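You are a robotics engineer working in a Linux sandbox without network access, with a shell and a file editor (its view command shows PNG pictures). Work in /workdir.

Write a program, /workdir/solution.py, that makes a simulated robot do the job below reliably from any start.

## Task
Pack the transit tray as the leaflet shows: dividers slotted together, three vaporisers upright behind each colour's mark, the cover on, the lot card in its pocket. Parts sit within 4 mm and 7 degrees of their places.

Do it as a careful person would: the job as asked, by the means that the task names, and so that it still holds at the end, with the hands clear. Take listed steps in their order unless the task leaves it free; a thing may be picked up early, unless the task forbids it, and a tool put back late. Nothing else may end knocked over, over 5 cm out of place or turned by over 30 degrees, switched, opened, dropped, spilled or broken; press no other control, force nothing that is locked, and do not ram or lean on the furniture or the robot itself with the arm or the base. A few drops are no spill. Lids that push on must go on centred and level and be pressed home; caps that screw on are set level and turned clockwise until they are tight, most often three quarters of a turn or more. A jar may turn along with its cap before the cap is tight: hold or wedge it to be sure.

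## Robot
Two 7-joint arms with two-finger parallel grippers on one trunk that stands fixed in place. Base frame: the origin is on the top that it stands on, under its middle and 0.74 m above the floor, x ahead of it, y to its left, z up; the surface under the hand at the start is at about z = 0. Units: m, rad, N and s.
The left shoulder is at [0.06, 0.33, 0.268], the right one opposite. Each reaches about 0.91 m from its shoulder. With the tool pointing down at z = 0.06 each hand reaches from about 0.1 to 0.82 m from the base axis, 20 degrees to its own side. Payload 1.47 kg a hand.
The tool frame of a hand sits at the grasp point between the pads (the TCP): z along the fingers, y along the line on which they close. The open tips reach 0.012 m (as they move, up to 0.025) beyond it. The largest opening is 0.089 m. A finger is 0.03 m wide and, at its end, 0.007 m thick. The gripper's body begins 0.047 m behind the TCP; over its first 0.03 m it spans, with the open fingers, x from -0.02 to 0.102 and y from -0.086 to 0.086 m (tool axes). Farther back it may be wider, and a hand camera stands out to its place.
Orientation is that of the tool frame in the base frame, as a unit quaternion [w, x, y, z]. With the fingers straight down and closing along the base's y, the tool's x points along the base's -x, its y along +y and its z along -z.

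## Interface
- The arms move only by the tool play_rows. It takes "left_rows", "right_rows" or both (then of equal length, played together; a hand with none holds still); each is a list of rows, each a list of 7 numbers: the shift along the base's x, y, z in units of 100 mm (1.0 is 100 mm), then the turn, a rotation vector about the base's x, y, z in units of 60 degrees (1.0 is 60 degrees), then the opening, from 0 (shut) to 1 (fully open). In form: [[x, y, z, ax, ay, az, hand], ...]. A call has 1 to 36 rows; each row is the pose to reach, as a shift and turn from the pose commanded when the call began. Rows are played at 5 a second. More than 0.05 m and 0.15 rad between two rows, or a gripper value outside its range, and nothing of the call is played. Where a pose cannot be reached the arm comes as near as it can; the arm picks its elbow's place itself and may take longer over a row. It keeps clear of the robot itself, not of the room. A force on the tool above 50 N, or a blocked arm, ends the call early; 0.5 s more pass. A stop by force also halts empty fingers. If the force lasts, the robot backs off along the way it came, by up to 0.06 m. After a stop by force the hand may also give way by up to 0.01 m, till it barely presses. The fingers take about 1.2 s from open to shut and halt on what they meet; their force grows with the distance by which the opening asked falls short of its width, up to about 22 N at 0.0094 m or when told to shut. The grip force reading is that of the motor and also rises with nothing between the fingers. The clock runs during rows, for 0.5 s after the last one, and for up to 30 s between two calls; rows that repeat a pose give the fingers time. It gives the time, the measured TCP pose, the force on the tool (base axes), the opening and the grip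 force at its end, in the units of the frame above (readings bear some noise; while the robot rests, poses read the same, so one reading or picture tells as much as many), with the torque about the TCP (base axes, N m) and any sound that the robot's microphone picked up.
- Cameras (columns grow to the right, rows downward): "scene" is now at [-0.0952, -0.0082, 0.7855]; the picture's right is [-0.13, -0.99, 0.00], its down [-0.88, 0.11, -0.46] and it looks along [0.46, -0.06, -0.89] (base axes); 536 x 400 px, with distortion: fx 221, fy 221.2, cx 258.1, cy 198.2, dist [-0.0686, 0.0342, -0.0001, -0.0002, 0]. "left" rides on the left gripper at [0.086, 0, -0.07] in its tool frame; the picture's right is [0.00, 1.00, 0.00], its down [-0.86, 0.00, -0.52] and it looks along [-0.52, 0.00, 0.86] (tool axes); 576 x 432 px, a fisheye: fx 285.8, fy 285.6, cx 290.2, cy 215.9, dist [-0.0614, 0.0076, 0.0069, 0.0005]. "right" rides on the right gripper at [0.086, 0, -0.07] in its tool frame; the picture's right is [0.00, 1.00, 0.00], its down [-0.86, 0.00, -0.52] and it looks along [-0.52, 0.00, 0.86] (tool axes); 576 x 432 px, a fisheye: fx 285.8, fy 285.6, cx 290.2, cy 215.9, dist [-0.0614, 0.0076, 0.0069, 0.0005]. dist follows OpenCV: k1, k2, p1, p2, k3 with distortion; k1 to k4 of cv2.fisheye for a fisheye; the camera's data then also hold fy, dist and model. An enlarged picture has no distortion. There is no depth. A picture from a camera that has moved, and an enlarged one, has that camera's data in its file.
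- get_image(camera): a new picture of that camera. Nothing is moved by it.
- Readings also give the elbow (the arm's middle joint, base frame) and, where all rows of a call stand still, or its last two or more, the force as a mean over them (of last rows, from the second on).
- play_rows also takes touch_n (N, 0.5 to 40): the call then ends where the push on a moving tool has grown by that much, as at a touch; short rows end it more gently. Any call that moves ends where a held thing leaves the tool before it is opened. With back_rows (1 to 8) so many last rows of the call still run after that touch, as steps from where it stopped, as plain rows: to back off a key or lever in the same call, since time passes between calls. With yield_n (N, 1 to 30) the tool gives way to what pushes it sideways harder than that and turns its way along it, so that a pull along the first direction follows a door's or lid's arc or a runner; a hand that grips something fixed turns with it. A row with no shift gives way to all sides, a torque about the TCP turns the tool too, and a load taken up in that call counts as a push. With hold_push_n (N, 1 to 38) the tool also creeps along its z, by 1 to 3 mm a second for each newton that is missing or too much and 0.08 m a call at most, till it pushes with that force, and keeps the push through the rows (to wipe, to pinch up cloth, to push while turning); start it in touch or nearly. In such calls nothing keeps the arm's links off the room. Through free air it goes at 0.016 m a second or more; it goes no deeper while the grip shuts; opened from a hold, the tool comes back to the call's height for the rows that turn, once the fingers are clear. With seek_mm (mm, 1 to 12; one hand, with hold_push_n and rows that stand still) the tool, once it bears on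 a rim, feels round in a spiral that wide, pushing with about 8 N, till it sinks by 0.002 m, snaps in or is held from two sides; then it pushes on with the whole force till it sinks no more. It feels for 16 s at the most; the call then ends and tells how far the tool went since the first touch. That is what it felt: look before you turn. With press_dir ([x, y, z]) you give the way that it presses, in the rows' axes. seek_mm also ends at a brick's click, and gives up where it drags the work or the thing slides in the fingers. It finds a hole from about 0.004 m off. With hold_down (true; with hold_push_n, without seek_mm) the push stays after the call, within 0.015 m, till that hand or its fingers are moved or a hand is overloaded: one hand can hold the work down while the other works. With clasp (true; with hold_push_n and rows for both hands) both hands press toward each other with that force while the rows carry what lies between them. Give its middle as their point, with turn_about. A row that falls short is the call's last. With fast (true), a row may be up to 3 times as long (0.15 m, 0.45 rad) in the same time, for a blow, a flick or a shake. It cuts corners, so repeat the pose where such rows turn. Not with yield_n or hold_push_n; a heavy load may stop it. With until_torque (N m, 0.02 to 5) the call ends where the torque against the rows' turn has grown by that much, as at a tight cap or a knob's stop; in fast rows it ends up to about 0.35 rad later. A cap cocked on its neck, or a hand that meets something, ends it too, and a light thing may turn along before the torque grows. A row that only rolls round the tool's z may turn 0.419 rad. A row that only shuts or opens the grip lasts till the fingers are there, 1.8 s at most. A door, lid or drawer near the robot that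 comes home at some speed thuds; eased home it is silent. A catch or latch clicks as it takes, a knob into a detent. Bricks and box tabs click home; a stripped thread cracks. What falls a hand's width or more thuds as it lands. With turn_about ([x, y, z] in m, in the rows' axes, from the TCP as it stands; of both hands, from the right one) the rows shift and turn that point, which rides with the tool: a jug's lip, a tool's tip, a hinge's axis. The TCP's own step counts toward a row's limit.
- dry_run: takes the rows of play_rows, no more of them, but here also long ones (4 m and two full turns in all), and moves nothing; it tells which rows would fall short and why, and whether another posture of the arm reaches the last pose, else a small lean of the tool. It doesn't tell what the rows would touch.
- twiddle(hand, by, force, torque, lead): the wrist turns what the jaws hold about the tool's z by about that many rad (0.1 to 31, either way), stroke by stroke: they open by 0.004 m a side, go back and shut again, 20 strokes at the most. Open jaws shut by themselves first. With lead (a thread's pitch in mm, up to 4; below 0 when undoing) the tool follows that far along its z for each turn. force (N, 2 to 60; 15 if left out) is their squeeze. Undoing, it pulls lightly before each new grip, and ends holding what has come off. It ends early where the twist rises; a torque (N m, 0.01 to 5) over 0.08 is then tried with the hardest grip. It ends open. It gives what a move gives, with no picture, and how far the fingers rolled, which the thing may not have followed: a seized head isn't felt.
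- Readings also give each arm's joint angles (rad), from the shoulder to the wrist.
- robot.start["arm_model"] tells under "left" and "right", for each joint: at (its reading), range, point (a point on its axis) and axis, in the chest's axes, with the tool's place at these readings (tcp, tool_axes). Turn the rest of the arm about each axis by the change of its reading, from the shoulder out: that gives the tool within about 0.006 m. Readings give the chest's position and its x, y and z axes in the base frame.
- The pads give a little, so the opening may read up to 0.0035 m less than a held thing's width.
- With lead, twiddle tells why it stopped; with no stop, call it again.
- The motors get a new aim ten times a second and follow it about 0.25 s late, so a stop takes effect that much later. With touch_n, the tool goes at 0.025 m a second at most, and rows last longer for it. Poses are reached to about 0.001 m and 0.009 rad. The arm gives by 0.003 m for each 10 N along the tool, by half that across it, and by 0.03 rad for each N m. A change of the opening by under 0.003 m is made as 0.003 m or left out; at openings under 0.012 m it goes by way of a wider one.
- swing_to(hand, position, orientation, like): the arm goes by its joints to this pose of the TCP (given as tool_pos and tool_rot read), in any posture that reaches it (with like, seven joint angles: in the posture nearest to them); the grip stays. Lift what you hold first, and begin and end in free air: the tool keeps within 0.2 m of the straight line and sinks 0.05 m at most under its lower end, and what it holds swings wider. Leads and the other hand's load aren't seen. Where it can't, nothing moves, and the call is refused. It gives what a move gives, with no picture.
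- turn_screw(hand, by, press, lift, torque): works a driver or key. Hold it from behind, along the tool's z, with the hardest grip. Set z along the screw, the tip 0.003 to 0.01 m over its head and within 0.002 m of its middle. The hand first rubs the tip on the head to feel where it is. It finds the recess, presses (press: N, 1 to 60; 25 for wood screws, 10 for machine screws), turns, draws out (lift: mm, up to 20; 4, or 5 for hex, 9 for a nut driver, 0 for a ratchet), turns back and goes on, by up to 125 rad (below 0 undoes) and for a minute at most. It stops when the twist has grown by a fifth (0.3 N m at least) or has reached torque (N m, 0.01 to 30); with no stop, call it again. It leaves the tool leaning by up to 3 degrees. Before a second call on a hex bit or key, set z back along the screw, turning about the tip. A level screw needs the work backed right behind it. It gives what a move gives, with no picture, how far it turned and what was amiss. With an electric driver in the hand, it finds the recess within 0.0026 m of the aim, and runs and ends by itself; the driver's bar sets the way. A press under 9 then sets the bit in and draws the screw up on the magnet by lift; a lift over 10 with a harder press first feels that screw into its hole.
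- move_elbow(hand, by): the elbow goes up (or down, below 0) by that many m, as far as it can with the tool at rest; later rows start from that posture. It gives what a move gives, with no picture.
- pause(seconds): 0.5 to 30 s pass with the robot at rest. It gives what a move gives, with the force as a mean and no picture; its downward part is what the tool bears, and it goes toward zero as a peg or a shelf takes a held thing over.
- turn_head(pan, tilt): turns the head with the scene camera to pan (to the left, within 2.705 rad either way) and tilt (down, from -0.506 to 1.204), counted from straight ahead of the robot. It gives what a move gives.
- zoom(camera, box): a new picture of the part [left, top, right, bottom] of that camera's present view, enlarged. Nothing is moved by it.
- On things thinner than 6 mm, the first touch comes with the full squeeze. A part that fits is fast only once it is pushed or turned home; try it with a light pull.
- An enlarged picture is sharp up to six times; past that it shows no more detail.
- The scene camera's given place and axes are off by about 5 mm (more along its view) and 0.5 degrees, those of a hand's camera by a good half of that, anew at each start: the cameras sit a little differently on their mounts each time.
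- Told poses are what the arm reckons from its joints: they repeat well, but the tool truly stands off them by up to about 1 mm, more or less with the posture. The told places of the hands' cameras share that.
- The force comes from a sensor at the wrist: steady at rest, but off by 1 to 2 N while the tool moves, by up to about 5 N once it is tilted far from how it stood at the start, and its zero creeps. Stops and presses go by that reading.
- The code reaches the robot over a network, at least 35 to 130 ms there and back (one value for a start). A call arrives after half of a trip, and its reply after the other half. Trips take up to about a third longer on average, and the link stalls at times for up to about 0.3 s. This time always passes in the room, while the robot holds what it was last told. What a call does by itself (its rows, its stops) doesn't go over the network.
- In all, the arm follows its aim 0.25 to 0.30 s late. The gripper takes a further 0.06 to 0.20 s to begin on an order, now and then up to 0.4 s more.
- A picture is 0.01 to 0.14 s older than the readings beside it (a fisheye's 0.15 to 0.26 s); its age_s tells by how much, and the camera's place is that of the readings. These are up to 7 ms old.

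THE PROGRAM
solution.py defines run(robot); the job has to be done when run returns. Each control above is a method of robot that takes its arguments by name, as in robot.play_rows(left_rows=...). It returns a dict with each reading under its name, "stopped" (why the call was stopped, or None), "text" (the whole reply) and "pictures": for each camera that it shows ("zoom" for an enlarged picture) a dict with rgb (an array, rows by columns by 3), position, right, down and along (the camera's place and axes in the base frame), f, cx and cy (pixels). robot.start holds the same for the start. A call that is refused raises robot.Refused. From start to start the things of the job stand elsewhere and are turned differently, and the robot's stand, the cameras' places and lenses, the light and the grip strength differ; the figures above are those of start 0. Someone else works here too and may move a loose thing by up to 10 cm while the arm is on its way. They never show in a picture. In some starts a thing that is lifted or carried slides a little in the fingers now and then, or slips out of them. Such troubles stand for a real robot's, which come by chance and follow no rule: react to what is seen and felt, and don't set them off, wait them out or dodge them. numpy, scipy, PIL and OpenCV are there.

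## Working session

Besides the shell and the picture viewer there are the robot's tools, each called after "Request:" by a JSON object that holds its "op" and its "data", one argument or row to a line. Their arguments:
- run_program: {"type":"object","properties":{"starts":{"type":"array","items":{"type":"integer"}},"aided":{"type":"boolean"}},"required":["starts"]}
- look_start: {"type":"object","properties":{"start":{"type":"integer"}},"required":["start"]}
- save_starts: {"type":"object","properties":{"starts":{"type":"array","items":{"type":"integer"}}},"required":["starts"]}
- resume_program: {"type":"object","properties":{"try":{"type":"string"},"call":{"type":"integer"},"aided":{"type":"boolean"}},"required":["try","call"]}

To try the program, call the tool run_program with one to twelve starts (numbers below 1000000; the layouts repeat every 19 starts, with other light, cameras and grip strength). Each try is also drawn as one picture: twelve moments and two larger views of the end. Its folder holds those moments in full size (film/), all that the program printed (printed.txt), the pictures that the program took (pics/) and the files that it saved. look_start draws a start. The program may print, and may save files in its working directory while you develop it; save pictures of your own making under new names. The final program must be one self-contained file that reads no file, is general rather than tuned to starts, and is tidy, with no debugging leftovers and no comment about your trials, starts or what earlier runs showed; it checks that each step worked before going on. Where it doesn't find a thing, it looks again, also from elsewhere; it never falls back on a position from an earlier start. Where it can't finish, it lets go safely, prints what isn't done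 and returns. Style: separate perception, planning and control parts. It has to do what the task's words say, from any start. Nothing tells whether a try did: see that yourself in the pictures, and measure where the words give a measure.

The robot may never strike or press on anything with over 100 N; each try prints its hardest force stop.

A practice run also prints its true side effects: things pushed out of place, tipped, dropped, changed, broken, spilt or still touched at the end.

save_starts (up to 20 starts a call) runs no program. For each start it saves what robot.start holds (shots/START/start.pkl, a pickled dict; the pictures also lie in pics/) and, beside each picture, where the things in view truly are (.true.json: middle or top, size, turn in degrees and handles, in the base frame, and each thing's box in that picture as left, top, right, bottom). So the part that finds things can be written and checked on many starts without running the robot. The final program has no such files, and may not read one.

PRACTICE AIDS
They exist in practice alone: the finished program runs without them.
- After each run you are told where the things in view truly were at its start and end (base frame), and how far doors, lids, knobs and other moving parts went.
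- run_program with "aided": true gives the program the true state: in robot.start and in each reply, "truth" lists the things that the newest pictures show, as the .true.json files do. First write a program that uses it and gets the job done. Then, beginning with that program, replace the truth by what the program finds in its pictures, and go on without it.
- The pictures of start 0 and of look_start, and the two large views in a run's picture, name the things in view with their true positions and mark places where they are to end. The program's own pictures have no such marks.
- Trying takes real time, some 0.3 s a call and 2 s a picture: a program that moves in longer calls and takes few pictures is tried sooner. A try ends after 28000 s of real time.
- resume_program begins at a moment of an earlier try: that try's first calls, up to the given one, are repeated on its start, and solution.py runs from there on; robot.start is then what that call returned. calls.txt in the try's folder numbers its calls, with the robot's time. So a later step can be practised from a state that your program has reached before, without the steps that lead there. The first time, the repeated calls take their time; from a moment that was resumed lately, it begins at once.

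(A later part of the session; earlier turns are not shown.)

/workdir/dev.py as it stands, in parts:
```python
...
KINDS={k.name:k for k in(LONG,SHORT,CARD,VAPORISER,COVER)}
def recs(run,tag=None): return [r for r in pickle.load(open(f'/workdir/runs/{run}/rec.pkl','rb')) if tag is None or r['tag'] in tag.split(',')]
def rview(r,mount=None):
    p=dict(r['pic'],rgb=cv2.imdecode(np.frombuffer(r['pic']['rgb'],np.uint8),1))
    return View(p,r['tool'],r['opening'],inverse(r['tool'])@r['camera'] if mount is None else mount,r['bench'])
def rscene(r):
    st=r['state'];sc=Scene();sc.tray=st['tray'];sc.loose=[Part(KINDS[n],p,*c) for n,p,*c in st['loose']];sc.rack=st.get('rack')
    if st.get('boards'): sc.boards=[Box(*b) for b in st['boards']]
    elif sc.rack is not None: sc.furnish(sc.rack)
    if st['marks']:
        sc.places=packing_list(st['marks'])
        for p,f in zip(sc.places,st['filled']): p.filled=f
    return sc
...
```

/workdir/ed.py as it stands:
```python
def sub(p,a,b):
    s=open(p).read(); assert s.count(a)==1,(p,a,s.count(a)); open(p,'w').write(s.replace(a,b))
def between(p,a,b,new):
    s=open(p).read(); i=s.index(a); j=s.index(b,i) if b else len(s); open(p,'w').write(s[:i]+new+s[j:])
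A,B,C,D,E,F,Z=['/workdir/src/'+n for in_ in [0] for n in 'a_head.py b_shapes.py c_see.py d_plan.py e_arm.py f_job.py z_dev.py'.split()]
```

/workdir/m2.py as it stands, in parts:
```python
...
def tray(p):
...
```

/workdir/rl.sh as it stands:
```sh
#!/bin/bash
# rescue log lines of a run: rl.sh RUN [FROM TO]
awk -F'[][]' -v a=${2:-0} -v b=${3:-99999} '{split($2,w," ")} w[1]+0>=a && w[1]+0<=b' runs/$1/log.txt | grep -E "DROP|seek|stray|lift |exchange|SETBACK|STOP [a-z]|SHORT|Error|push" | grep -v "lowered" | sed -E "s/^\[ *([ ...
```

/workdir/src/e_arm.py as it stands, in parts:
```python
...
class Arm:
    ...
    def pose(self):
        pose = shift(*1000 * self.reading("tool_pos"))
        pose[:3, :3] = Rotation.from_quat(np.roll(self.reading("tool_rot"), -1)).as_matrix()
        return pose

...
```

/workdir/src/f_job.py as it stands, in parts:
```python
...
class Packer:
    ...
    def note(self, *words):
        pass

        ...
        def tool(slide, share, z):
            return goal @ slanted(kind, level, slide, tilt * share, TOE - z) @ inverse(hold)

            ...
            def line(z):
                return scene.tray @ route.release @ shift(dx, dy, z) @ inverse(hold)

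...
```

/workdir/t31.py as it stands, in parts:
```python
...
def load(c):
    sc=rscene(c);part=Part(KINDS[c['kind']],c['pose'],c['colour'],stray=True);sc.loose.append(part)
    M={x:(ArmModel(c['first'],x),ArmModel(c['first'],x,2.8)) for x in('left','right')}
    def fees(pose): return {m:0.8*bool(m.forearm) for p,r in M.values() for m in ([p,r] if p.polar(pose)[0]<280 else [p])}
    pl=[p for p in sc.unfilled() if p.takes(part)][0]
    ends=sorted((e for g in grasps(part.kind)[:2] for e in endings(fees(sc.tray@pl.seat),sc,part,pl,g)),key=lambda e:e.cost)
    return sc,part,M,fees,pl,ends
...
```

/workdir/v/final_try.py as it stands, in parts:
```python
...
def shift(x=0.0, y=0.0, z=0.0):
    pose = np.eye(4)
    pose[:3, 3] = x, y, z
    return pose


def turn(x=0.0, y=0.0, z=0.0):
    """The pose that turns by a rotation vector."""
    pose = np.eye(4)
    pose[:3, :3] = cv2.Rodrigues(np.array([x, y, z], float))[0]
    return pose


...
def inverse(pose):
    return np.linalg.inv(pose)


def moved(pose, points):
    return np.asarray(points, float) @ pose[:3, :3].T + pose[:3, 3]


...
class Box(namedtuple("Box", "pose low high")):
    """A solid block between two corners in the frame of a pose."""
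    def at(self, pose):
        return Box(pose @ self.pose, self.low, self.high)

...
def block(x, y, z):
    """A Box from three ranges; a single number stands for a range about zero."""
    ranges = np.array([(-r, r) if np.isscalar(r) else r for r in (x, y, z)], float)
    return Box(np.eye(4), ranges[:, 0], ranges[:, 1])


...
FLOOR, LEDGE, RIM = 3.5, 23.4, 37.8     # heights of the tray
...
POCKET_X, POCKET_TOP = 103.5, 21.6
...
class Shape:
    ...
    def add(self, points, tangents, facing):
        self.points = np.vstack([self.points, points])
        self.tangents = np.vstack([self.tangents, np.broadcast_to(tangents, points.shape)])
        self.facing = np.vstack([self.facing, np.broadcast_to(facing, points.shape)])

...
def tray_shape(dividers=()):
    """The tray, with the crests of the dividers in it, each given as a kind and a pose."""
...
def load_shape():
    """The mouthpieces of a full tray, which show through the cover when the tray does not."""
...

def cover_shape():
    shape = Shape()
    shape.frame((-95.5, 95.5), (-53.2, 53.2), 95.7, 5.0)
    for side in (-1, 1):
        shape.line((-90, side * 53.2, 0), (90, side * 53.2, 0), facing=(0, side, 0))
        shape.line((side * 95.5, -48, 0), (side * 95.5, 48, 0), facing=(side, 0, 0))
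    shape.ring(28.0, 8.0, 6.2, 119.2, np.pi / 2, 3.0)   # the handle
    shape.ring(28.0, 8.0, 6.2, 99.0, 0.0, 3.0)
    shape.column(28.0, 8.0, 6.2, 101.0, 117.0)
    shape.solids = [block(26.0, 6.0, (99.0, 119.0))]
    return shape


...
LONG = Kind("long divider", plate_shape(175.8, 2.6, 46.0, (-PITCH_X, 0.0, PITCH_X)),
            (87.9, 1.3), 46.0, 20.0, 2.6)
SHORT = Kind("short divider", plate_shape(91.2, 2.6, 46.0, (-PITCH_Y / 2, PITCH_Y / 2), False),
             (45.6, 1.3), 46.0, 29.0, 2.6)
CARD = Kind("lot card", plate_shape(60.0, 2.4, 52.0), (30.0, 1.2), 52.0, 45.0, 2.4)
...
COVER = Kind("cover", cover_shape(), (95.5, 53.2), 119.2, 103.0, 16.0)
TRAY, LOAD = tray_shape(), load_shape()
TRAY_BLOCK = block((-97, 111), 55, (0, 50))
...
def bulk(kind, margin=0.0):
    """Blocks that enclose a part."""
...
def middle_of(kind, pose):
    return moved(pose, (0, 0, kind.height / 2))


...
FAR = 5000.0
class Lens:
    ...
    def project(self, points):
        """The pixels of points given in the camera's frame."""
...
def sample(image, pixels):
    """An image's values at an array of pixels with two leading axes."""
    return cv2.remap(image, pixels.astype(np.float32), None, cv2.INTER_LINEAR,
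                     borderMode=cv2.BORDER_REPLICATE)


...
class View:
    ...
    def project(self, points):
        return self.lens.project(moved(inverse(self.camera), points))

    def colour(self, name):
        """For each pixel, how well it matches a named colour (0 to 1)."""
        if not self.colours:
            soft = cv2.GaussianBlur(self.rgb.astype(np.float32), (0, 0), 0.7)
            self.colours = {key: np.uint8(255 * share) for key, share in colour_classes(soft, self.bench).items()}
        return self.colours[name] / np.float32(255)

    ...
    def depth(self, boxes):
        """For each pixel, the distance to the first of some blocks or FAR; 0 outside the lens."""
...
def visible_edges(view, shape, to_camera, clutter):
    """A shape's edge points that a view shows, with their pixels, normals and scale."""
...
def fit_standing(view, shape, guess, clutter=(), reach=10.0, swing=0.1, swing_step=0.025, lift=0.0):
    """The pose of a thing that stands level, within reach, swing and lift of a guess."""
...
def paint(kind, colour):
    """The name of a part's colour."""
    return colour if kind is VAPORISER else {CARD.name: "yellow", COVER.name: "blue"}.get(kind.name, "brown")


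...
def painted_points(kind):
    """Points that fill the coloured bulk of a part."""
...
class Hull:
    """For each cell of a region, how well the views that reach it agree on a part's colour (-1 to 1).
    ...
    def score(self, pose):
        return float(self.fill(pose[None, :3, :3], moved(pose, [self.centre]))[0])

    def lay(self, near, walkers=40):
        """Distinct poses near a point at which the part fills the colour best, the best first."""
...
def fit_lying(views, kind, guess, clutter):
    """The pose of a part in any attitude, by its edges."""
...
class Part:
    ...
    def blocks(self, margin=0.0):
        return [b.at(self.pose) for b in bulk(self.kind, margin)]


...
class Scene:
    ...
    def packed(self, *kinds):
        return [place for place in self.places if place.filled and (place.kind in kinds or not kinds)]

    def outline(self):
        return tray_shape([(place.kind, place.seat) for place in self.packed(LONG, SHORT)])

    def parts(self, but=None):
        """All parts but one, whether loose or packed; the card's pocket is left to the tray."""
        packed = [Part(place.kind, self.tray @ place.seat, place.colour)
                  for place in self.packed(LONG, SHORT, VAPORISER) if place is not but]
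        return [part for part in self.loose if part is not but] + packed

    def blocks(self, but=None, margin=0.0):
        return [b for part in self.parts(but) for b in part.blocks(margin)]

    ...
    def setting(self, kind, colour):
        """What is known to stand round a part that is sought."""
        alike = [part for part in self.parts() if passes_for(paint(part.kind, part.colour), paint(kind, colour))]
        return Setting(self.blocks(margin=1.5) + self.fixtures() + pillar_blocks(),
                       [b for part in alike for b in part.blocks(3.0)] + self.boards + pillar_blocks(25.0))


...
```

View /workdir/v/m.jpg

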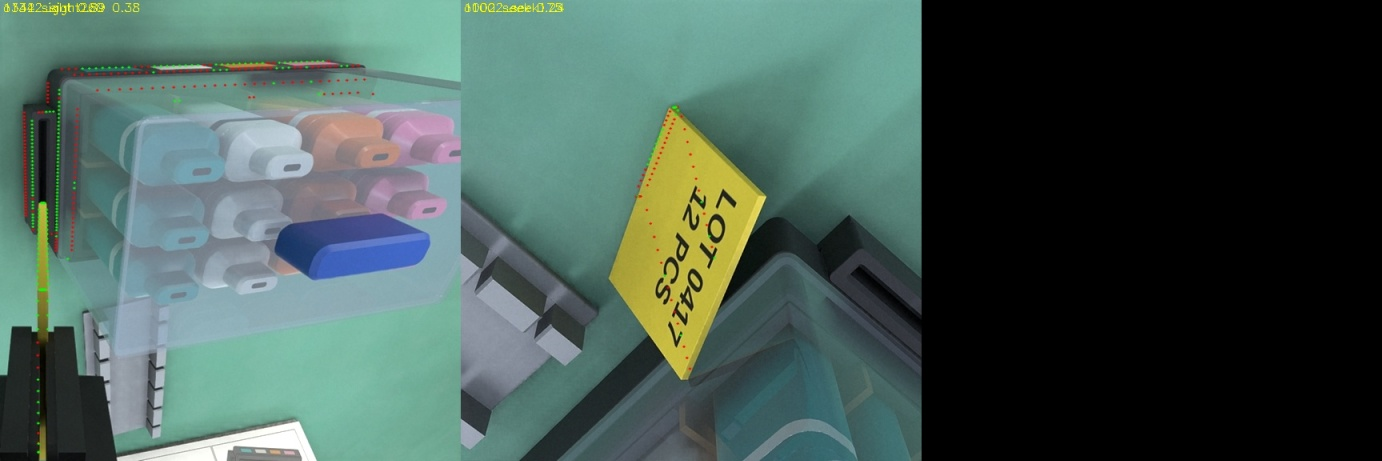

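```bash
cd /workdir; cat > t40.py <<'E'
from dev import *
C=[]
for f in sorted(glob.glob('runs/0[12]*/rec.pkl')):
    run=f.split('/')[1]
    try: R=[r for r in recs(run,'sight') if r['kind']==CARD.name]
    except Exception: continue
    if R: C.append((run,R[0]))
pickle.dump(C,open('cardsight.pkl','wb'));print(len(C))
E
python3 t40.py; cat > t41.py <<'E'
from dev import *
out=[]
for run,r in pickle.load(open('cardsight.pkl','rb')):
    v=rview(r);sc=rscene(r);held=[b.at(v.tool@r['part'][0]) for b in bulk(CARD,0.7)]
    old=fit_standing(v,sc.outline(),sc.tray,sc.blocks(margin=1.5)+held,4.0,0.03,0.015)
    cl=[b.at(sc.tray@shift(z=LEDGE)) for b in bulk(COVER,-0.5)]+held
    new=fit_standing(v,TRAY,sc.tray,cl,4.0,0.03,0.015)
    far=fit_standing(v,TRAY,sc.tray@shift(30,10),cl,14.0)
    n=len(visible_edges(v,TRAY,inverse(v.camera)@new.pose,v.hand+cl)[0])
    pk=lambda p:moved(inverse(sc.tray)@p,(POCKET_X,0,0))[:2]-(POCKET_X,0)
    print(run,'old %.2f new %.2f far %.2f n %d'%(old.quality,new.quality,far.quality,n),pk(old.pose).round(1),pk(new.pose).round(1))
E
python3 t41.py
```

```text
22
010_start19 old 0.57 new 0.69 far 0.47 n 216 [-1.1  0.1] [-1.1  0.1]
015_start39 old 0.56 new 0.65 far 0.40 n 213 [-0.8 -0.8] [-0.8 -0.8]
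015_start47 old 0.56 new 0.69 far 0.48 n 217 [-1.  0.] [-1.  0.]
015_start52 old 0.50 new 0.62 far 0.43 n 217 [-0.6  0. ] [-0.6 -0. ]
015_start53 old 0.52 new 0.61 far 0.42 n 216 [-0.3 -0.2] [-0.3 -0. ]
015_start54 old 0.72 new 0.78 far 0.49 n 217 [-0.5 -0.6] [-0.5 -0.6]
016_start60 old 0.57 new 0.63 far 0.45 n 216 [-4.8 -0.4] [ 0.  -0.3]
016_start61 old 0.48 new 0.55 far 0.50 n 216 [-0.7  0.4] [-0.8  0.3]
016_start62 old 0.55 new 0.66 far 0.57 n 212 [-0.7 -0.2] [-0.7 -0.3]
016_start63 old 0.44 new 0.52 far 0.45 n 216 [-0.3  0.1] [-0.3  0.1]
016_start64 old 0.72 new 0.86 far 0.55 n 216 [-0.4 -0.2] [-0.4 -0.3]
016_start65 old 0.67 new 0.81 far 0.49 n 217 [-1.  -0.4] [-1.1 -0.4]
016_start67 old 0.58 new 0.70 far 0.61 n 217 [-0.7 -0.8] [-0.7 -0.8]
016_start69 old 0.61 new 0.73 far 0.56 n 217 [-0.4 -0.5] [-0.4 -0.5]
016_start70 old 0.57 new 0.74 far 0.36 n 216 [-0.5 -0.8] [-0.5 -0.8]
016_start72 old 0.43 new 0.51 far 0.49 n 215 [-0.6  0.2] [-0.6  0.2]
016_start74 old 0.62 new 0.76 far 0.48 n 216 [-0.5 -0.4] [-0.5 -0.4]
027_start15 old 0.41 new 0.53 far 0.25 n 190 [-1.9 -5.6] [-1.8 -5.6]
027_start21 old 0.69 new 0.82 far 0.67 n 210 [-0.5 -0.1] [-0.5 -0.1]
027_start4 old 0.61 new 0.68 far 0.51 n 196 [-1.5 -0.4] [-1.3 -0.4]
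027_start9 old 0.57 new 0.72 far 0.59 n 216 [-0.6 -0.3] [-0.6 -0.3]
028_start13 old 0.31 new 0.43 far 0.38 n 216 [-0.8 -0.8] [-0.7 -0.4]
```

```bash
cd /workdir; cat > t42.py <<'E'
from dev import *
xs,ys=np.arange(88,120,0.1),np.arange(-45,45,0.1);ims=[]
G=np.stack(np.meshgrid(xs,ys,[POCKET_TOP],indexing='ij'),-1)[:,:,0]
for run,r in pickle.load(open('cardsight.pkl','rb')):
    if run not in('015_start54','016_start64','016_start72','028_start13'): continue
    v=rview(r);sc=rscene(r)
    im=sample(np.float32(v.rgb),v.project(moved(r['tray'][0],G)));im=np.uint8(np.clip(255*(im/160)**0.6,0,255))[:,:,::-1].copy()
    for x in (96.5,100,103.5,107,110.8): im[int((x-88)*10),::12]=(0,0,255)
    for y in (-36.2,-31,31,36.2): im[::12,int((y+45)*10)]=(0,0,255)
    ims.append(im);print(run,moved(inverse(r['tray'][0]),v.eye))
cv2.imwrite('v/m.jpg',np.vstack([np.hstack(ims[:2]),np.hstack(ims[2:4])]))
E
python3 t42.py
```

```text
015_start54 [167.27  90.16 271.62]
016_start64 [165.48  89.41 268.62]
016_start72 [165.48 -85.41 265.7 ]
028_start13 [165.69 -85.   266.42]
```

View /workdir/v/m.jpg

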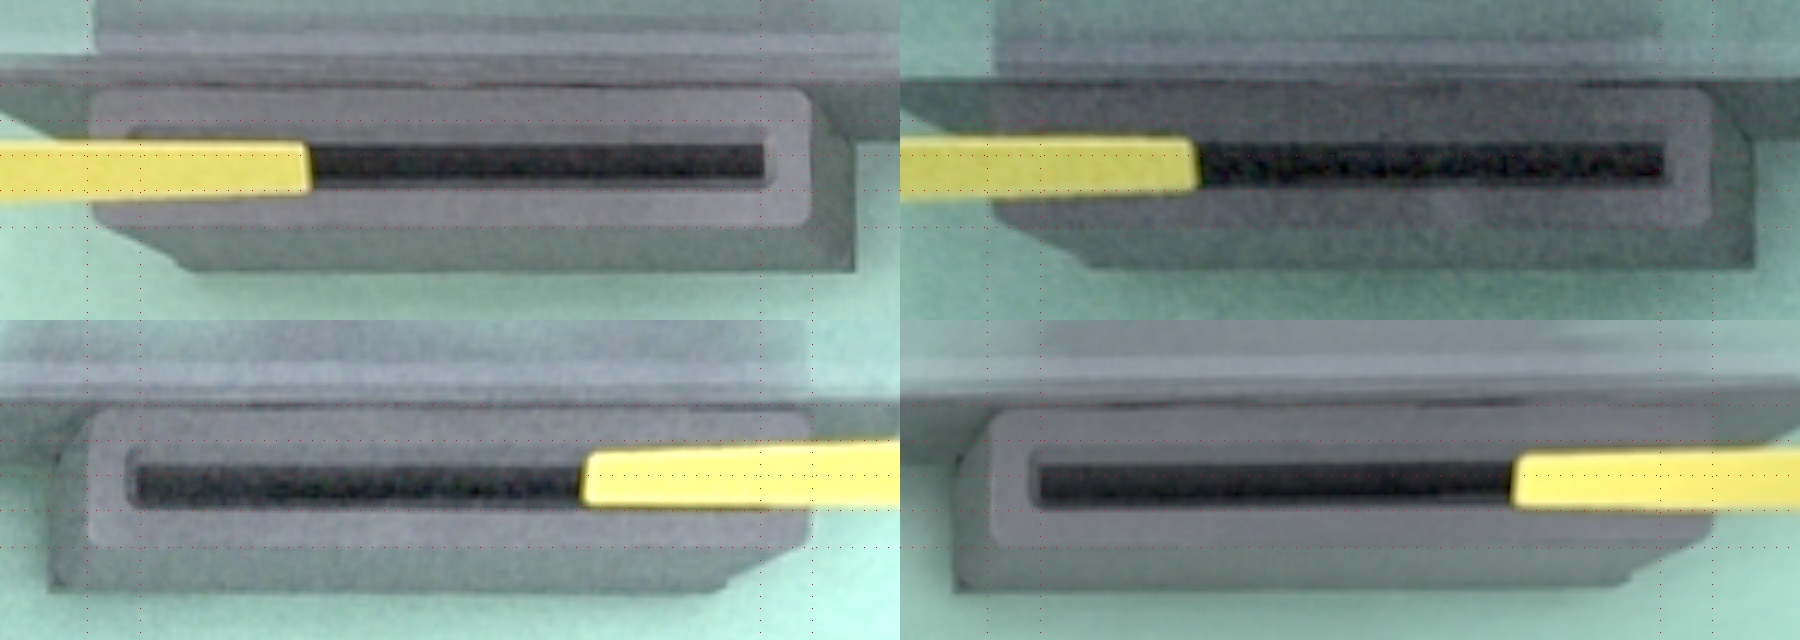

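```bash
cd /workdir; cat > e44.py <<'E'
from ed import *
sub(B,'''def cover_shape():''','''def covered_shape():
    """What shows clearly of the tray once the cover is on: its foot, the card's pocket and the mouthpieces."""
    shape, tray = load_shape(), tray_shape()
    outside = (tray.points[:, 2] == 0) | (tray.points[:, 0] > 97)
    shape.add(tray.points[outside], tray.tangents[outside], tray.facing[outside])
    for x, z in ((POCKET_X - 1.7, POCKET_TOP - 2.0), (POCKET_X + 2.8, POCKET_TOP)):      # the slit
        shape.line((x, -30, z), (x, 30, z), 1.0)
    for y in (-31.3, 31.3):
        shape.line((POCKET_X - 1.0, y, POCKET_TOP - 1.0), (POCKET_X + 2.0, y, POCKET_TOP - 1.0), 0.25)
    shape.solids = [block(96.2, 53.9, (-5, LEDGE)), block((96.0, 110.2), 35.8, (-5, POCKET_TOP - 2.5)),
                    bulk(COVER, 1.0)[1].at(shift(z=LEDGE + 16.0))]
    return shape


def cover_shape():''')
sub(B,'''POCKET_TOP - 2.5)),
                    bulk(COVER, 1.0)[1].at(shift(z=LEDGE + 16.0))]''','''POCKET_TOP - 2.5)),
                    block(29.0, 9.0, (LEDGE + 95.0, LEDGE + 120.0))]''')
sub(B,'TRAY, LOAD = tray_shape(), load_shape()','TRAY, LOAD, COVERED = tray_shape(), load_shape(), covered_shape()')
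E
python3 e44.py; cat > t41.py <<'E'
from dev import *
out=[]
for run,r in pickle.load(open('cardsight.pkl','rb')):
    v=rview(r);sc=rscene(r);cl=[b.at(v.tool@r['part'][0]) for b in bulk(CARD,0.7)]
    new=fit_standing(v,COVERED,sc.tray,cl,4.0,0.03,0.015)
    wide=fit_standing(v,COVERED,sc.tray@shift(7,-8)@turn(z=0.04),cl,14.0)
    far=max(fit_standing(v,COVERED,sc.tray@shift(*d),cl,14.0).quality for d in((30,10),(-5,25),(-22,0)))
    n=len(visible_edges(v,COVERED,inverse(v.camera)@new.pose,v.hand+cl)[0])
    pk=lambda p:(moved(inverse(sc.tray)@p,(POCKET_X,0,0))[:2]-(POCKET_X,0)).round(1)
    print(run[-10:],'new %.2f wide %.2f far %.2f n %d'%(new.quality,wide.quality,far,n),pk(r['tray'][0]),pk(new.pose),pk(wide.pose))
E
python3 t41.py
```

```text
10_start19 new 0.72 wide 0.72 far 0.46 n 365 [-1.1  0.1] [-0.7  0. ] [-0.7  0. ]
15_start39 new 0.70 wide 0.70 far 0.51 n 370 [-0.8 -0.8] [-0.9 -1. ] [-0.9 -1. ]
15_start47 new 0.50 wide 0.50 far 0.41 n 366 [-1.  0.] [-0.6  0. ] [-0.6  0. ]
15_start52 new 0.58 wide 0.53 far 0.52 n 369 [-0.6  0. ] [-0.1  0. ] [-0. -0.]
15_start53 new 0.53 wide 0.54 far 0.43 n 374 [-0.3 -0.1] [-0.4 -0.1] [-0.5 -0.1]
15_start54 new 0.58 wide 0.56 far 0.52 n 365 [-0.5 -0.6] [-0.3 -0.6] [-0.4 -0.6]
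16_start60 new 0.66 wide 0.60 far 0.45 n 379 [-4.8 -0.4] [ 0.1 -0. ] [ 0.1 -0.7]
16_start61 new 0.60 wide 0.60 far 0.48 n 371 [-0.7  0.4] [-0.3  0.4] [-0.3  0.4]
16_start62 new 0.66 wide 0.66 far 0.52 n 384 [-0.7 -0.2] [-0.9 -0.3] [-0.9 -0.3]
16_start63 new 0.64 wide 0.54 far 0.52 n 373 [-0.3  0.1] [ 0.1 -0.2] [-0.1 -0.2]
16_start64 new 0.65 wide 0.65 far 0.44 n 364 [-0.4 -0.2] [-0.3 -0.2] [-0.3 -0.2]
16_start65 new 0.66 wide 0.66 far 0.50 n 368 [-1.  -0.4] [-0.5 -0.3] [-0.5 -0.3]
16_start67 new 0.70 wide 0.70 far 0.50 n 370 [-0.7 -0.8] [-0.2 -0.9] [-0.2 -0.9]
16_start69 new 0.72 wide 0.72 far 0.46 n 373 [-0.4 -0.5] [-0.4 -0.3] [-0.4 -0.3]
16_start70 new 0.61 wide 0.61 far 0.43 n 366 [-0.5 -0.8] [-0.7 -0.5] [-0.7 -0.5]
16_start72 new 0.60 wide 0.60 far 0.50 n 357 [-0.6  0.2] [-0.1  1.6] [-0.1  1.6]
16_start74 new 0.70 wide 0.70 far 0.44 n 367 [-0.5 -0.4] [-0.3 -0.6] [-0.3 -0.6]
27_start15 new 0.65 wide 0.65 far 0.52 n 385 [-1.9 -6. ] [-1.6 -6. ] [-1.6 -6. ]
27_start21 new 0.70 wide 0.70 far 0.42 n 387 [-0.5 -0.1] [-0.4 -0.2] [-0.4 -0.2]
027_start4 new 0.53 wide 0.54 far 0.37 n 366 [-1.5 -0.4] [-1.3 -0.5] [-1.3 -0.4]
027_start9 new 0.56 wide 0.56 far 0.48 n 370 [-0.6 -0.3] [-0.2 -0.4] [-0.2 -0.4]
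28_start13 new 0.58 wide 0.56 far 0.40 n 368 [-0.8 -0.8] [-0.7 -0.3] [-0.7 -0.5]
```

```bash
cd /workdir; cat > e45.py <<'E'
from ed import *
between(F,'''        if kind is COVER:
            shape, clutter = LOAD''','''        self.note("sight"''','''        shape, clutter = scene.landmarks(kind, view.tool @ part.pose)
        tray = fit_standing(view, shape, scene.tray, clutter, 4.0, 0.03, 0.015)
        if tray.quality < 0.6 and kind is not COVER:
            wider = fit_standing(view, shape, scene.tray, clutter, 14.0)
            tray = wider if wider.quality > tray.quality + 0.04 else tray
''')
between(D,'''    def outline(self):''','''    def parts(self''','''    def landmarks(self, kind, pose):
        """The shape by which to find the tray under a held part, and the blocks that hide some of it."""
        if kind is COVER:
            return LOAD, [bulk(COVER, 1.0)[1].at(pose)]
        held = [b.at(pose) for b in bulk(kind, 0.7)]
        if kind is CARD:
            return COVERED, held
        dividers = [(place.kind, place.seat) for place in self.packed(LONG, SHORT)]
        return tray_shape(dividers), self.blocks(margin=1.5) + held

''')
E
python3 e45.py; ./rl.sh 028_start0 900 1130 150; cat > t43.py <<'E'
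from dev import *
run,call=sys.argv[1].split('@');rr=[r for r in recs(run,'seek') if r['call']==int(call)]
r=rr[0];sc=rscene(r);V=[rview(x) for x in rr];kind=KINDS[r['kind']];S=sc.setting(kind,r['colour'])
pts=painted_points(kind);c=moved(r['guess'],pts.mean(0));reach=np.ptp(pts,axis=0).max()/2+35
H=Hull(V,kind,r['colour'],S,Box(np.eye(4),np.maximum(c-reach,(-FAR,-FAR,-2.5)),c+reach),2.5)
for p in [r['guess']]+H.lay(c)[:8]:
    f=fit_lying(V,kind,p,S.known);print(middle_of(kind,p).round(),p[:3,1],'hull %.2f ->'%H.score(p),middle_of(kind,f.pose).round(),f.pose[:3,1],'q %.2f hull %.2f'%(f.quality,H.score(f.pose)))
ims=[np.hstack([v.rgb[:,:,::-1],np.dstack([np.uint8(255*v.colour(paint(kind,r['colour']))),np.uint8(255*(v.depth(v.hand+S.known)<FAR))//3,np.uint8(255*(v.depth(S.alike)<FAR))//3])]) for v in V]
ims=[cv2.resize(i,(700,350)) for i in ims]
cv2.imwrite('v/m.jpg',np.vstack([np.hstack(ims[:2]),np.hstack((ims+ims)[2:4])]))
E
python3 t43.py 028_start0@1002
```

```text
915 DROPPED lot card at [ 385.5 -123.1 154. ]
915 SETBACK practice drop
950 SETBACK it is not where it was
1002 seek lot card 4 mid [ 369.5 -135.4 24.4] z [-0.05, -0.21, -0.98] fg 2 mm 52 deg q 0.24 (TRUE, [0.5, 0.4, -0.4], tilt, 28, vs 168)
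1027 seek lot card 4 mid [ 366. -453.5 30.6] z [0.18, -0.98, 0.08] fg 18 mm 175 deg q 0.32
1053 seek lot card 4 mid [ 294.9 -165.8 29.5] z [0.0, 0.0, -1.0] fg 0 mm 180 deg q 0.00
1053 SETBACK it cant be found
1105 seek lot card 4 mid [ 358.4 -128.9 38.3] z [-0.01, -0.54, 0.84] fg 20 mm 165 deg q 0.24 (TRUE, [11.6, -6.1, -14.3], tilt, 28, vs 33)
1130 seek lot card 4 mid [ 365. -453.6 30.2] z [-0.16, 0.98, -0.09] fg 22 mm 8 deg q 0.30
[ 370. -134.   23.] [0.8  0.35 0.49] hull 0.65 -> [ 370. -134.   23.] [0.8  0.35 0.49] q 0.00 hull 0.65
[ 370. -134.   22.] [0.79 0.41 0.44] hull 0.76 -> [ 370. -134.   22.] [0.79 0.41 0.44] q 0.00 hull 0.76
[ 372. -137.   27.] [0.84 0.41 0.37] hull 0.69 -> [ 372. -137.   27.] [0.84 0.41 0.37] q 0.00 hull 0.69
[ 359. -135.   34.] [-0.87 -0.44  0.24] hull 0.38 -> [ 357. -134.   33.] [-0.87 -0.43  0.24] q 0.00 hull 0.30
[ 358. -130.   31.] [0.61 0.61 0.5 ] hull 0.38 -> [ 359. -130.   27.] [0.6  0.63 0.49] q 0.23 hull 0.31
[ 366. -135.   27.] [ 0.58  0.78 -0.23] hull 0.35 -> [ 369. -135.   24.] [ 0.54  0.82 -0.2 ] q 0.24 hull 0.33
[ 352. -130.   23.] [-0.27 -0.56 -0.78] hull 0.34 -> [ 352. -130.   23.] [-0.27 -0.56 -0.78] q 0.00 hull 0.34
[ 352. -136.   19.] [-0.07  0.75 -0.66] hull 0.32 -> [ 352. -136.   17.] [-0.16  0.71 -0.68] q 0.00 hull 0.22
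[ 345. -123.   25.] [ 0.01  1.   -0.05] hull 0.29 -> [ 346. -122.   19.] [ 0.03  1.   -0.05] q 0.00 hull -0.13
```

View /workdir/v/m.jpg

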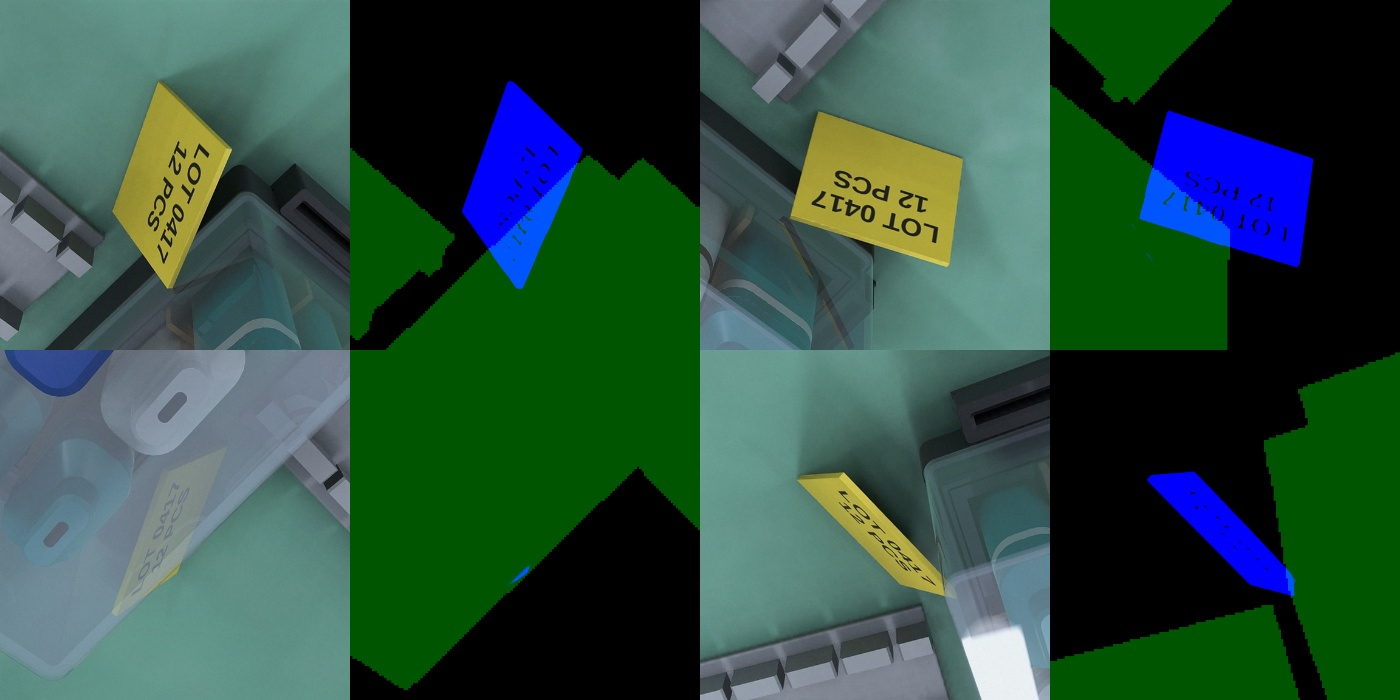

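```bash
cd /workdir; ./rl.sh 028_start3 380 1130 140 | grep -v "seek.*q 0.[0-3]" | head -32; echo; ./rl.sh 028_start14 1400 2130 130 | grep -v "^[0-9]* stray.* 0 inf [23]" | head -24; echo;  ./rl.sh 028_start30 780 1000 130; grep -A4 "^\[ *[0-9]* .*DROPPED pink" runs/028_start3/log.txt | tail -1 | cut -c1-100; grep "lowered" runs/028_start3/log.txt | awk -F'[][]' '{split($4,a," "); if (a[3]>10) print}' | head -3 | cut -c1-150
```

```text
423 seek pink vaporiser 4 mid [331.3 237.1 18.9] z [-0.3, 0.95, 0.0] fg 2 mm 11 deg q 0.78 (TRUE, [-1.3, -0.1, -0.9], tilt, 90, vs 90)
423 stray pink vaporiser 0 inf 29.9
451 stray pink vaporiser 0 inf 29.4
508 SETBACK it does not go in
550 SETBACK it is not where it was
628 seek pink vaporiser 4 mid [331.2 237.1 18.5] z [-0.3, 0.95, 0.0] fg 2 mm 12 deg q 0.79 (TRUE, [-1.2, -0.1, -0.5], tilt, 90, vs 90)
628 stray pink vaporiser 0 inf inf
657 stray pink vaporiser 0 inf inf
678 stray pink vaporiser 0 inf inf
699 stray pink vaporiser 0 inf inf
720 stray pink vaporiser 0 inf inf
741 stray pink vaporiser 0 inf inf
762 stray pink vaporiser 0 inf inf
783 stray pink vaporiser 1 14.5 inf
804 stray pink vaporiser 6 9.9 inf
825 stray pink vaporiser 53 7.9 inf
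830 lift right 0.0 cost 7.9 w 24.0 gape 24.0 at [330.8 210.6 -72.5] z 39 tilt 22 tips [ 2.1 0. 29.5] dir [1. 0. 0.]
837 exchange cost 2.8 w 38.0 tips [ 0. 7.8 76. ] dir [0. 1. 0.] giver [333.3 -14. 330.4] [-0. 0.7 -0.7] taker [-0. -0.7 -0.7]
849 seek pink vaporiser 2 mid [306.6 2.7 316.5] z [-1.0, 0.02, 0.07] fg 1 mm 2 deg q 0.66 (TRUE, [0.4, -0.7, -0.5], tilt, 86, vs 86)
856 exchange cost 0.5 w 10.6 tips [ 0. 0. 99.] dir [ 0. 0. -1.] giver [310. 22.8 319.1] [ 0. -0.7 -0.7] taker [ 0. 0.7 -0.7]
872 seek pink vaporiser 3 mid [311.3 25.9 291.2] z [0.01, -0.72, 0.7] fg 2 mm 2 deg q 0.85 (TRUE, [-0.3, 0.1, -0.2], tilt, 46, vs 46)
925 SETBACK the fingers missed it
979 DROP verdict denied
979 SETBACK it is not seen in its place
1027 seek cover 4 mid [ 238.6 -115. 83.2] z [0.0, -0.0, 1.0] fg 1 mm 0 deg q 0.75
1051 DROPPED lot card at [404.1 -63.7 152.9]
1051 SETBACK practice drop
1104 seek lot card 4 mid [375.8 -38.5 1.8] z [-0.84, 0.55, -0.0] fg 1 mm 180 deg q 0.95 (TRUE, [-0.8, -0.5, -0.8], tilt, 90, vs 90)
1104 stray lot card 12 8.0 inf
1109 lift right 0.0 cost 8.0 w 52.0 gape 52.0 at [388.4 -19.3 56.8] z 22 tilt 0 tips [23. 3.5 26. ] dir [0. 1. 0.]
1114 STOP play_rows  2 (right hand): the held thing left the tool
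1114 SETBACK it does not come free

1407 seek short divider 3 mid [394.6 2.6 313.5] z [0.68, -0.37, -0.63] fg 1 mm 0 deg q 0.85 (TRUE, [1.4, 0.4, 0.5], tilt, 129, vs 
1414 exchange cost 0.8 w 2.6 tips [ 0. -0. 29.] dir [ 0. -0. -1.] giver [310. 31.2 343.4] [ 0. -1. -0.2] taker [ 0. 1. -0.2]
1427 seek short divider 2 mid [310.3 -0.8 313.1] z [0.01, -0.98, 0.19] fg 2 mm 1 deg q 0.91 (TRUE, [-0.3, -0.2, -1.1], tilt, 79, v
1523 DROPPED pink vaporiser at [465.5 -15.4 155.5]
1523 SETBACK practice drop
1576 seek pink vaporiser 4 mid [506.1 -92.3 11.1] z [0.19, -0.98, 0.0] fg 6 mm 72 deg q 0.60 (TRUE, [0.9, 1.3, 0.9], tilt, 90, vs 
1601 seek orange vaporiser 4 mid [ 413.4 -152.1 11.2] z [-0.77, -0.64, -0.0] fg 1 mm 15 deg q 0.68 (TRUE, [1.6, 0.1, 0.8], tilt, 9
1601 stray orange vaporiser 0 inf inf
1622 stray orange vaporiser 0 inf inf
1643 stray orange vaporiser 0 inf inf
1664 stray orange vaporiser 4 3.7 inf
1670 lift left 0.0 cost 3.7 w 38.0 gape 38.0 at [ 449.5 -121.9 -140.1] z 28 tilt 22 tips [-0. -7.3 17. ] dir [-0. -0.9 0.4]
1677 exchange cost 0.8 w 10.6 tips [ 0. -0. 99.] dir [ 0. -0. -1.] giver [310. 52.6 304.2] [ 0. -0.8 -0.6] taker [ 0. 0.8 -0.6]
1693 seek orange vaporiser 3 mid [310.1 5.3 316.9] z [0.0, -0.83, 0.56] fg 1 mm 1 deg q 0.82 (TRUE, [0.9, -0.3, -0.9], tilt, 56, v
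1847 SETBACK it does not go in
1907 seek pink vaporiser 4 mid [505.9 -92.2 10.7] z [0.19, -0.98, -0.01] fg 8 mm 77 deg q 0.59 (TRUE, [1.1, 1.2, 1.3], tilt, 90, v
1934 push right 35.3 [491.2 -18. 32.7] [-0. -0. -1.] [ -5. -47.7 0. ]
1938 pushed [486.5 -66.1 32.6] False [-0.1 -0.5 -1. ]
1940 SETBACK it lay too close to other things to be gripped
1994 seek pink vaporiser 4 mid [ 505.7 -132.9 10.9] z [0.19, -0.98, -0.0] fg 7 mm 72 deg q 0.68 (TRUE, [1.3, 0.9, 1.1], tilt, 90, 
1999 push right 34.9 [491.7 -58.6 32.7] [-0. -0. -1.] [ -5.4 -47.7 0. ]
2003 pushed [ 485.9 -106.2 33.1] False [ 0.3 -0.2 -1. ]
2005 SETBACK it lay too close to other things to be gripped
2059 seek pink vaporiser 4 mid [ 505.2 -172.9 10.6] z [0.18, -0.98, -0.0] fg 6 mm 55 deg q 0.63 (TRUE, [1.8, 0.9, 1.4], tilt, 90, 

829 seek white vaporiser 4 mid [105.9 141.6 11.4] z [-0.89, -0.45, 0.0] fg 6 mm 13 deg q 0.68 (TRUE, [0.1, 0.4, 0.6], tilt, 90, vs
829 stray white vaporiser 118 3.6 inf
834 lift left 2.8 cost 3.6 w 38.0 gape 38.0 at [142.2 159.9 26.8] z 29 tilt 0 tips [ 0. -7.8 14. ] dir [ 0. -1. 0.]
841 exchange cost 0.5 w 10.6 tips [ 0. -0. 99.] dir [ 0. -0. -1.] giver [310. 44.7 297.2] [ 0. -0.7 -0.7] taker [ 0. 0.7 -0.7]
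858 seek white vaporiser 3 mid [309.7 4.4 313.4] z [0.0, -0.7, 0.71] fg 1 mm 1 deg q 0.88 (TRUE, [0.3, -0.4, -0.4], tilt, 45, vs 4
959 DROPPED cover at [ 296.4 -202.8 155.5]
959 SETBACK practice drop
995 SETBACK it is not where it was
[ 367  648.6] route right 2.8 cost 1.4 w 10.6 grasp [ 424.4 -446.2   95.8] tilt 0 
[ 477  869.4]   lowered STOP at [-0.1  1.1 46.3  0.3  0.3 -0.2] F [-0.1 -1.4  1.2] T [23.6  3.2 10. ] w 10.8
[ 483  876.2]   lowered STOP at [-0.1 -0.1 46.6 -0.3  0.1 -0.2] F [-0.2 -1.3  1.3] T [18.4  6.1  8. ] w 10.8
[ 489  883.0]   lowered STOP at [-0.4 -0.  46.4 -0.1  0.  -0.1] F [-0.1 -1.2  1.4] T [16.8  2.8  8. ] w 10.8
```

```bash
cd /workdir && ls && wc -l src/* && cat ed.py && cat build.sh && cat final.py
```

```text
build.sh
cardsight.pkl
cases.pkl
core.py
dev.py
e1.py
e2.py
e3.py
e4.py
e40.py
e41.py
e42.py
e43.py
e44.py
e45.py
e5.py
e6.py
e7.py
e8.py
ed.py
explore1.py
final.py
find.pkl
fitlib.py
h1.py
h2.py
h3.py
h4.py
h5.py
h6.py
h7.py
h8.py
h_lim.py
k1.py
k2.py
last.sh
lib0.py
m1.py
m2.py
m3.py
m4.py
m5.py
m6.py
m7.py
m8.py
mkcases.py
mont.py
pics
resume.py
rl.sh
runs
shots
showlog.py
solution.py
src
start0
summ.py
t1.py
t10.py
t11.py
t12.py
t13.py
t14.py
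t15.py
t16.py
t17.py
t18.py
t19.py
t2.py
t20.py
t21.py
t22.py
t23.py
t24.py
t25.py
t26.py
t27.py
t28.py
t29.py
t3.py
t30.py
t31.py
t32.py
t33.py
t34.py
t35.py
t36.py
t37.py
t38.py
t39.py
t4.py
t40.py
t41.py
t42.py
t43.py
t5.py
t6.py
t7.py
t8.py
t9.py
traypar.pkl
truth.py
v
   133 src/a_head.py
   272 src/b_shapes.py
   483 src/c_see.py
   177 src/c_stray.py
   385 src/d_plan.py
   197 src/d_rescue.py
   171 src/e_arm.py
   531 src/f_job.py
   135 src/z_dev.py
  2484 total
def sub(p,a,b):
    s=open(p).read(); assert s.count(a)==1,(p,a,s.count(a)); open(p,'w').write(s.replace(a,b))
def between(p,a,b,new):
    s=open(p).read(); i=s.index(a); j=s.index(b,i) if b else len(s); open(p,'w').write(s[:i]+new+s[j:])
A,B,C,D,E,F,Z=['/workdir/src/'+n for in_ in [0] for n in 'a_head.py b_shapes.py c_see.py d_plan.py e_arm.py f_job.py z_dev.py'.split()]
#!/bin/bash
cd /workdir && cat src/[a-y]_*.py src/z_dev.py > solution.py && python3 -c "import ast;ast.parse(open('solution.py').read())" && wc -l solution.py
"""builds the final solution.py: the sources without the recorder's calls"""
import glob,re,ast,sys
s='\n\n\n'.join(open(f).read().strip('\n') for f in sorted(glob.glob('/workdir/src/[a-y]_*.py')))+'\n'
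s=s.replace('''    def note(self, *words):
        pass

''','')
s=re.sub(r'^ *self\.note\(.*\)\n','',s,flags=re.M)
assert 'note(' not in s
ast.parse(s)
open(sys.argv[1] if len(sys.argv)>1 else '/workdir/solution.py','w').write(s)
print(len(s.split('\n')),'lines; long:',[(k+1,len(l)) for k,l in enumerate(s.split('\n')) if len(l)>120])
T=ast.parse(s)
for f in ast.walk(T):
    if isinstance(f,ast.FunctionDef):
        st={n.id for n in ast.walk(f) if isinstance(n,ast.Name) and isinstance(n.ctx,ast.Store)}|{a.arg for a in f.args.args}
        ld={n.id for n in ast.walk(f) if isinstance(n,ast.Name) and isinstance(n.ctx,ast.Load)}
        if st-ld-{'_','self'}: print('unused in',f.name,st-ld-{'_','self'})
names=[n.name for n in ast.walk(T) if isinstance(n,(ast.FunctionDef,ast.ClassDef))]+[t.id for n in T.body if isinstance(n,ast.Assign) for x in n.targets for t in ast.walk(x) if isinstance(t,ast.Name)]
print('once:',[n for n in names if len(re.findall(r'\b%s\b'%n,s))<2])
```

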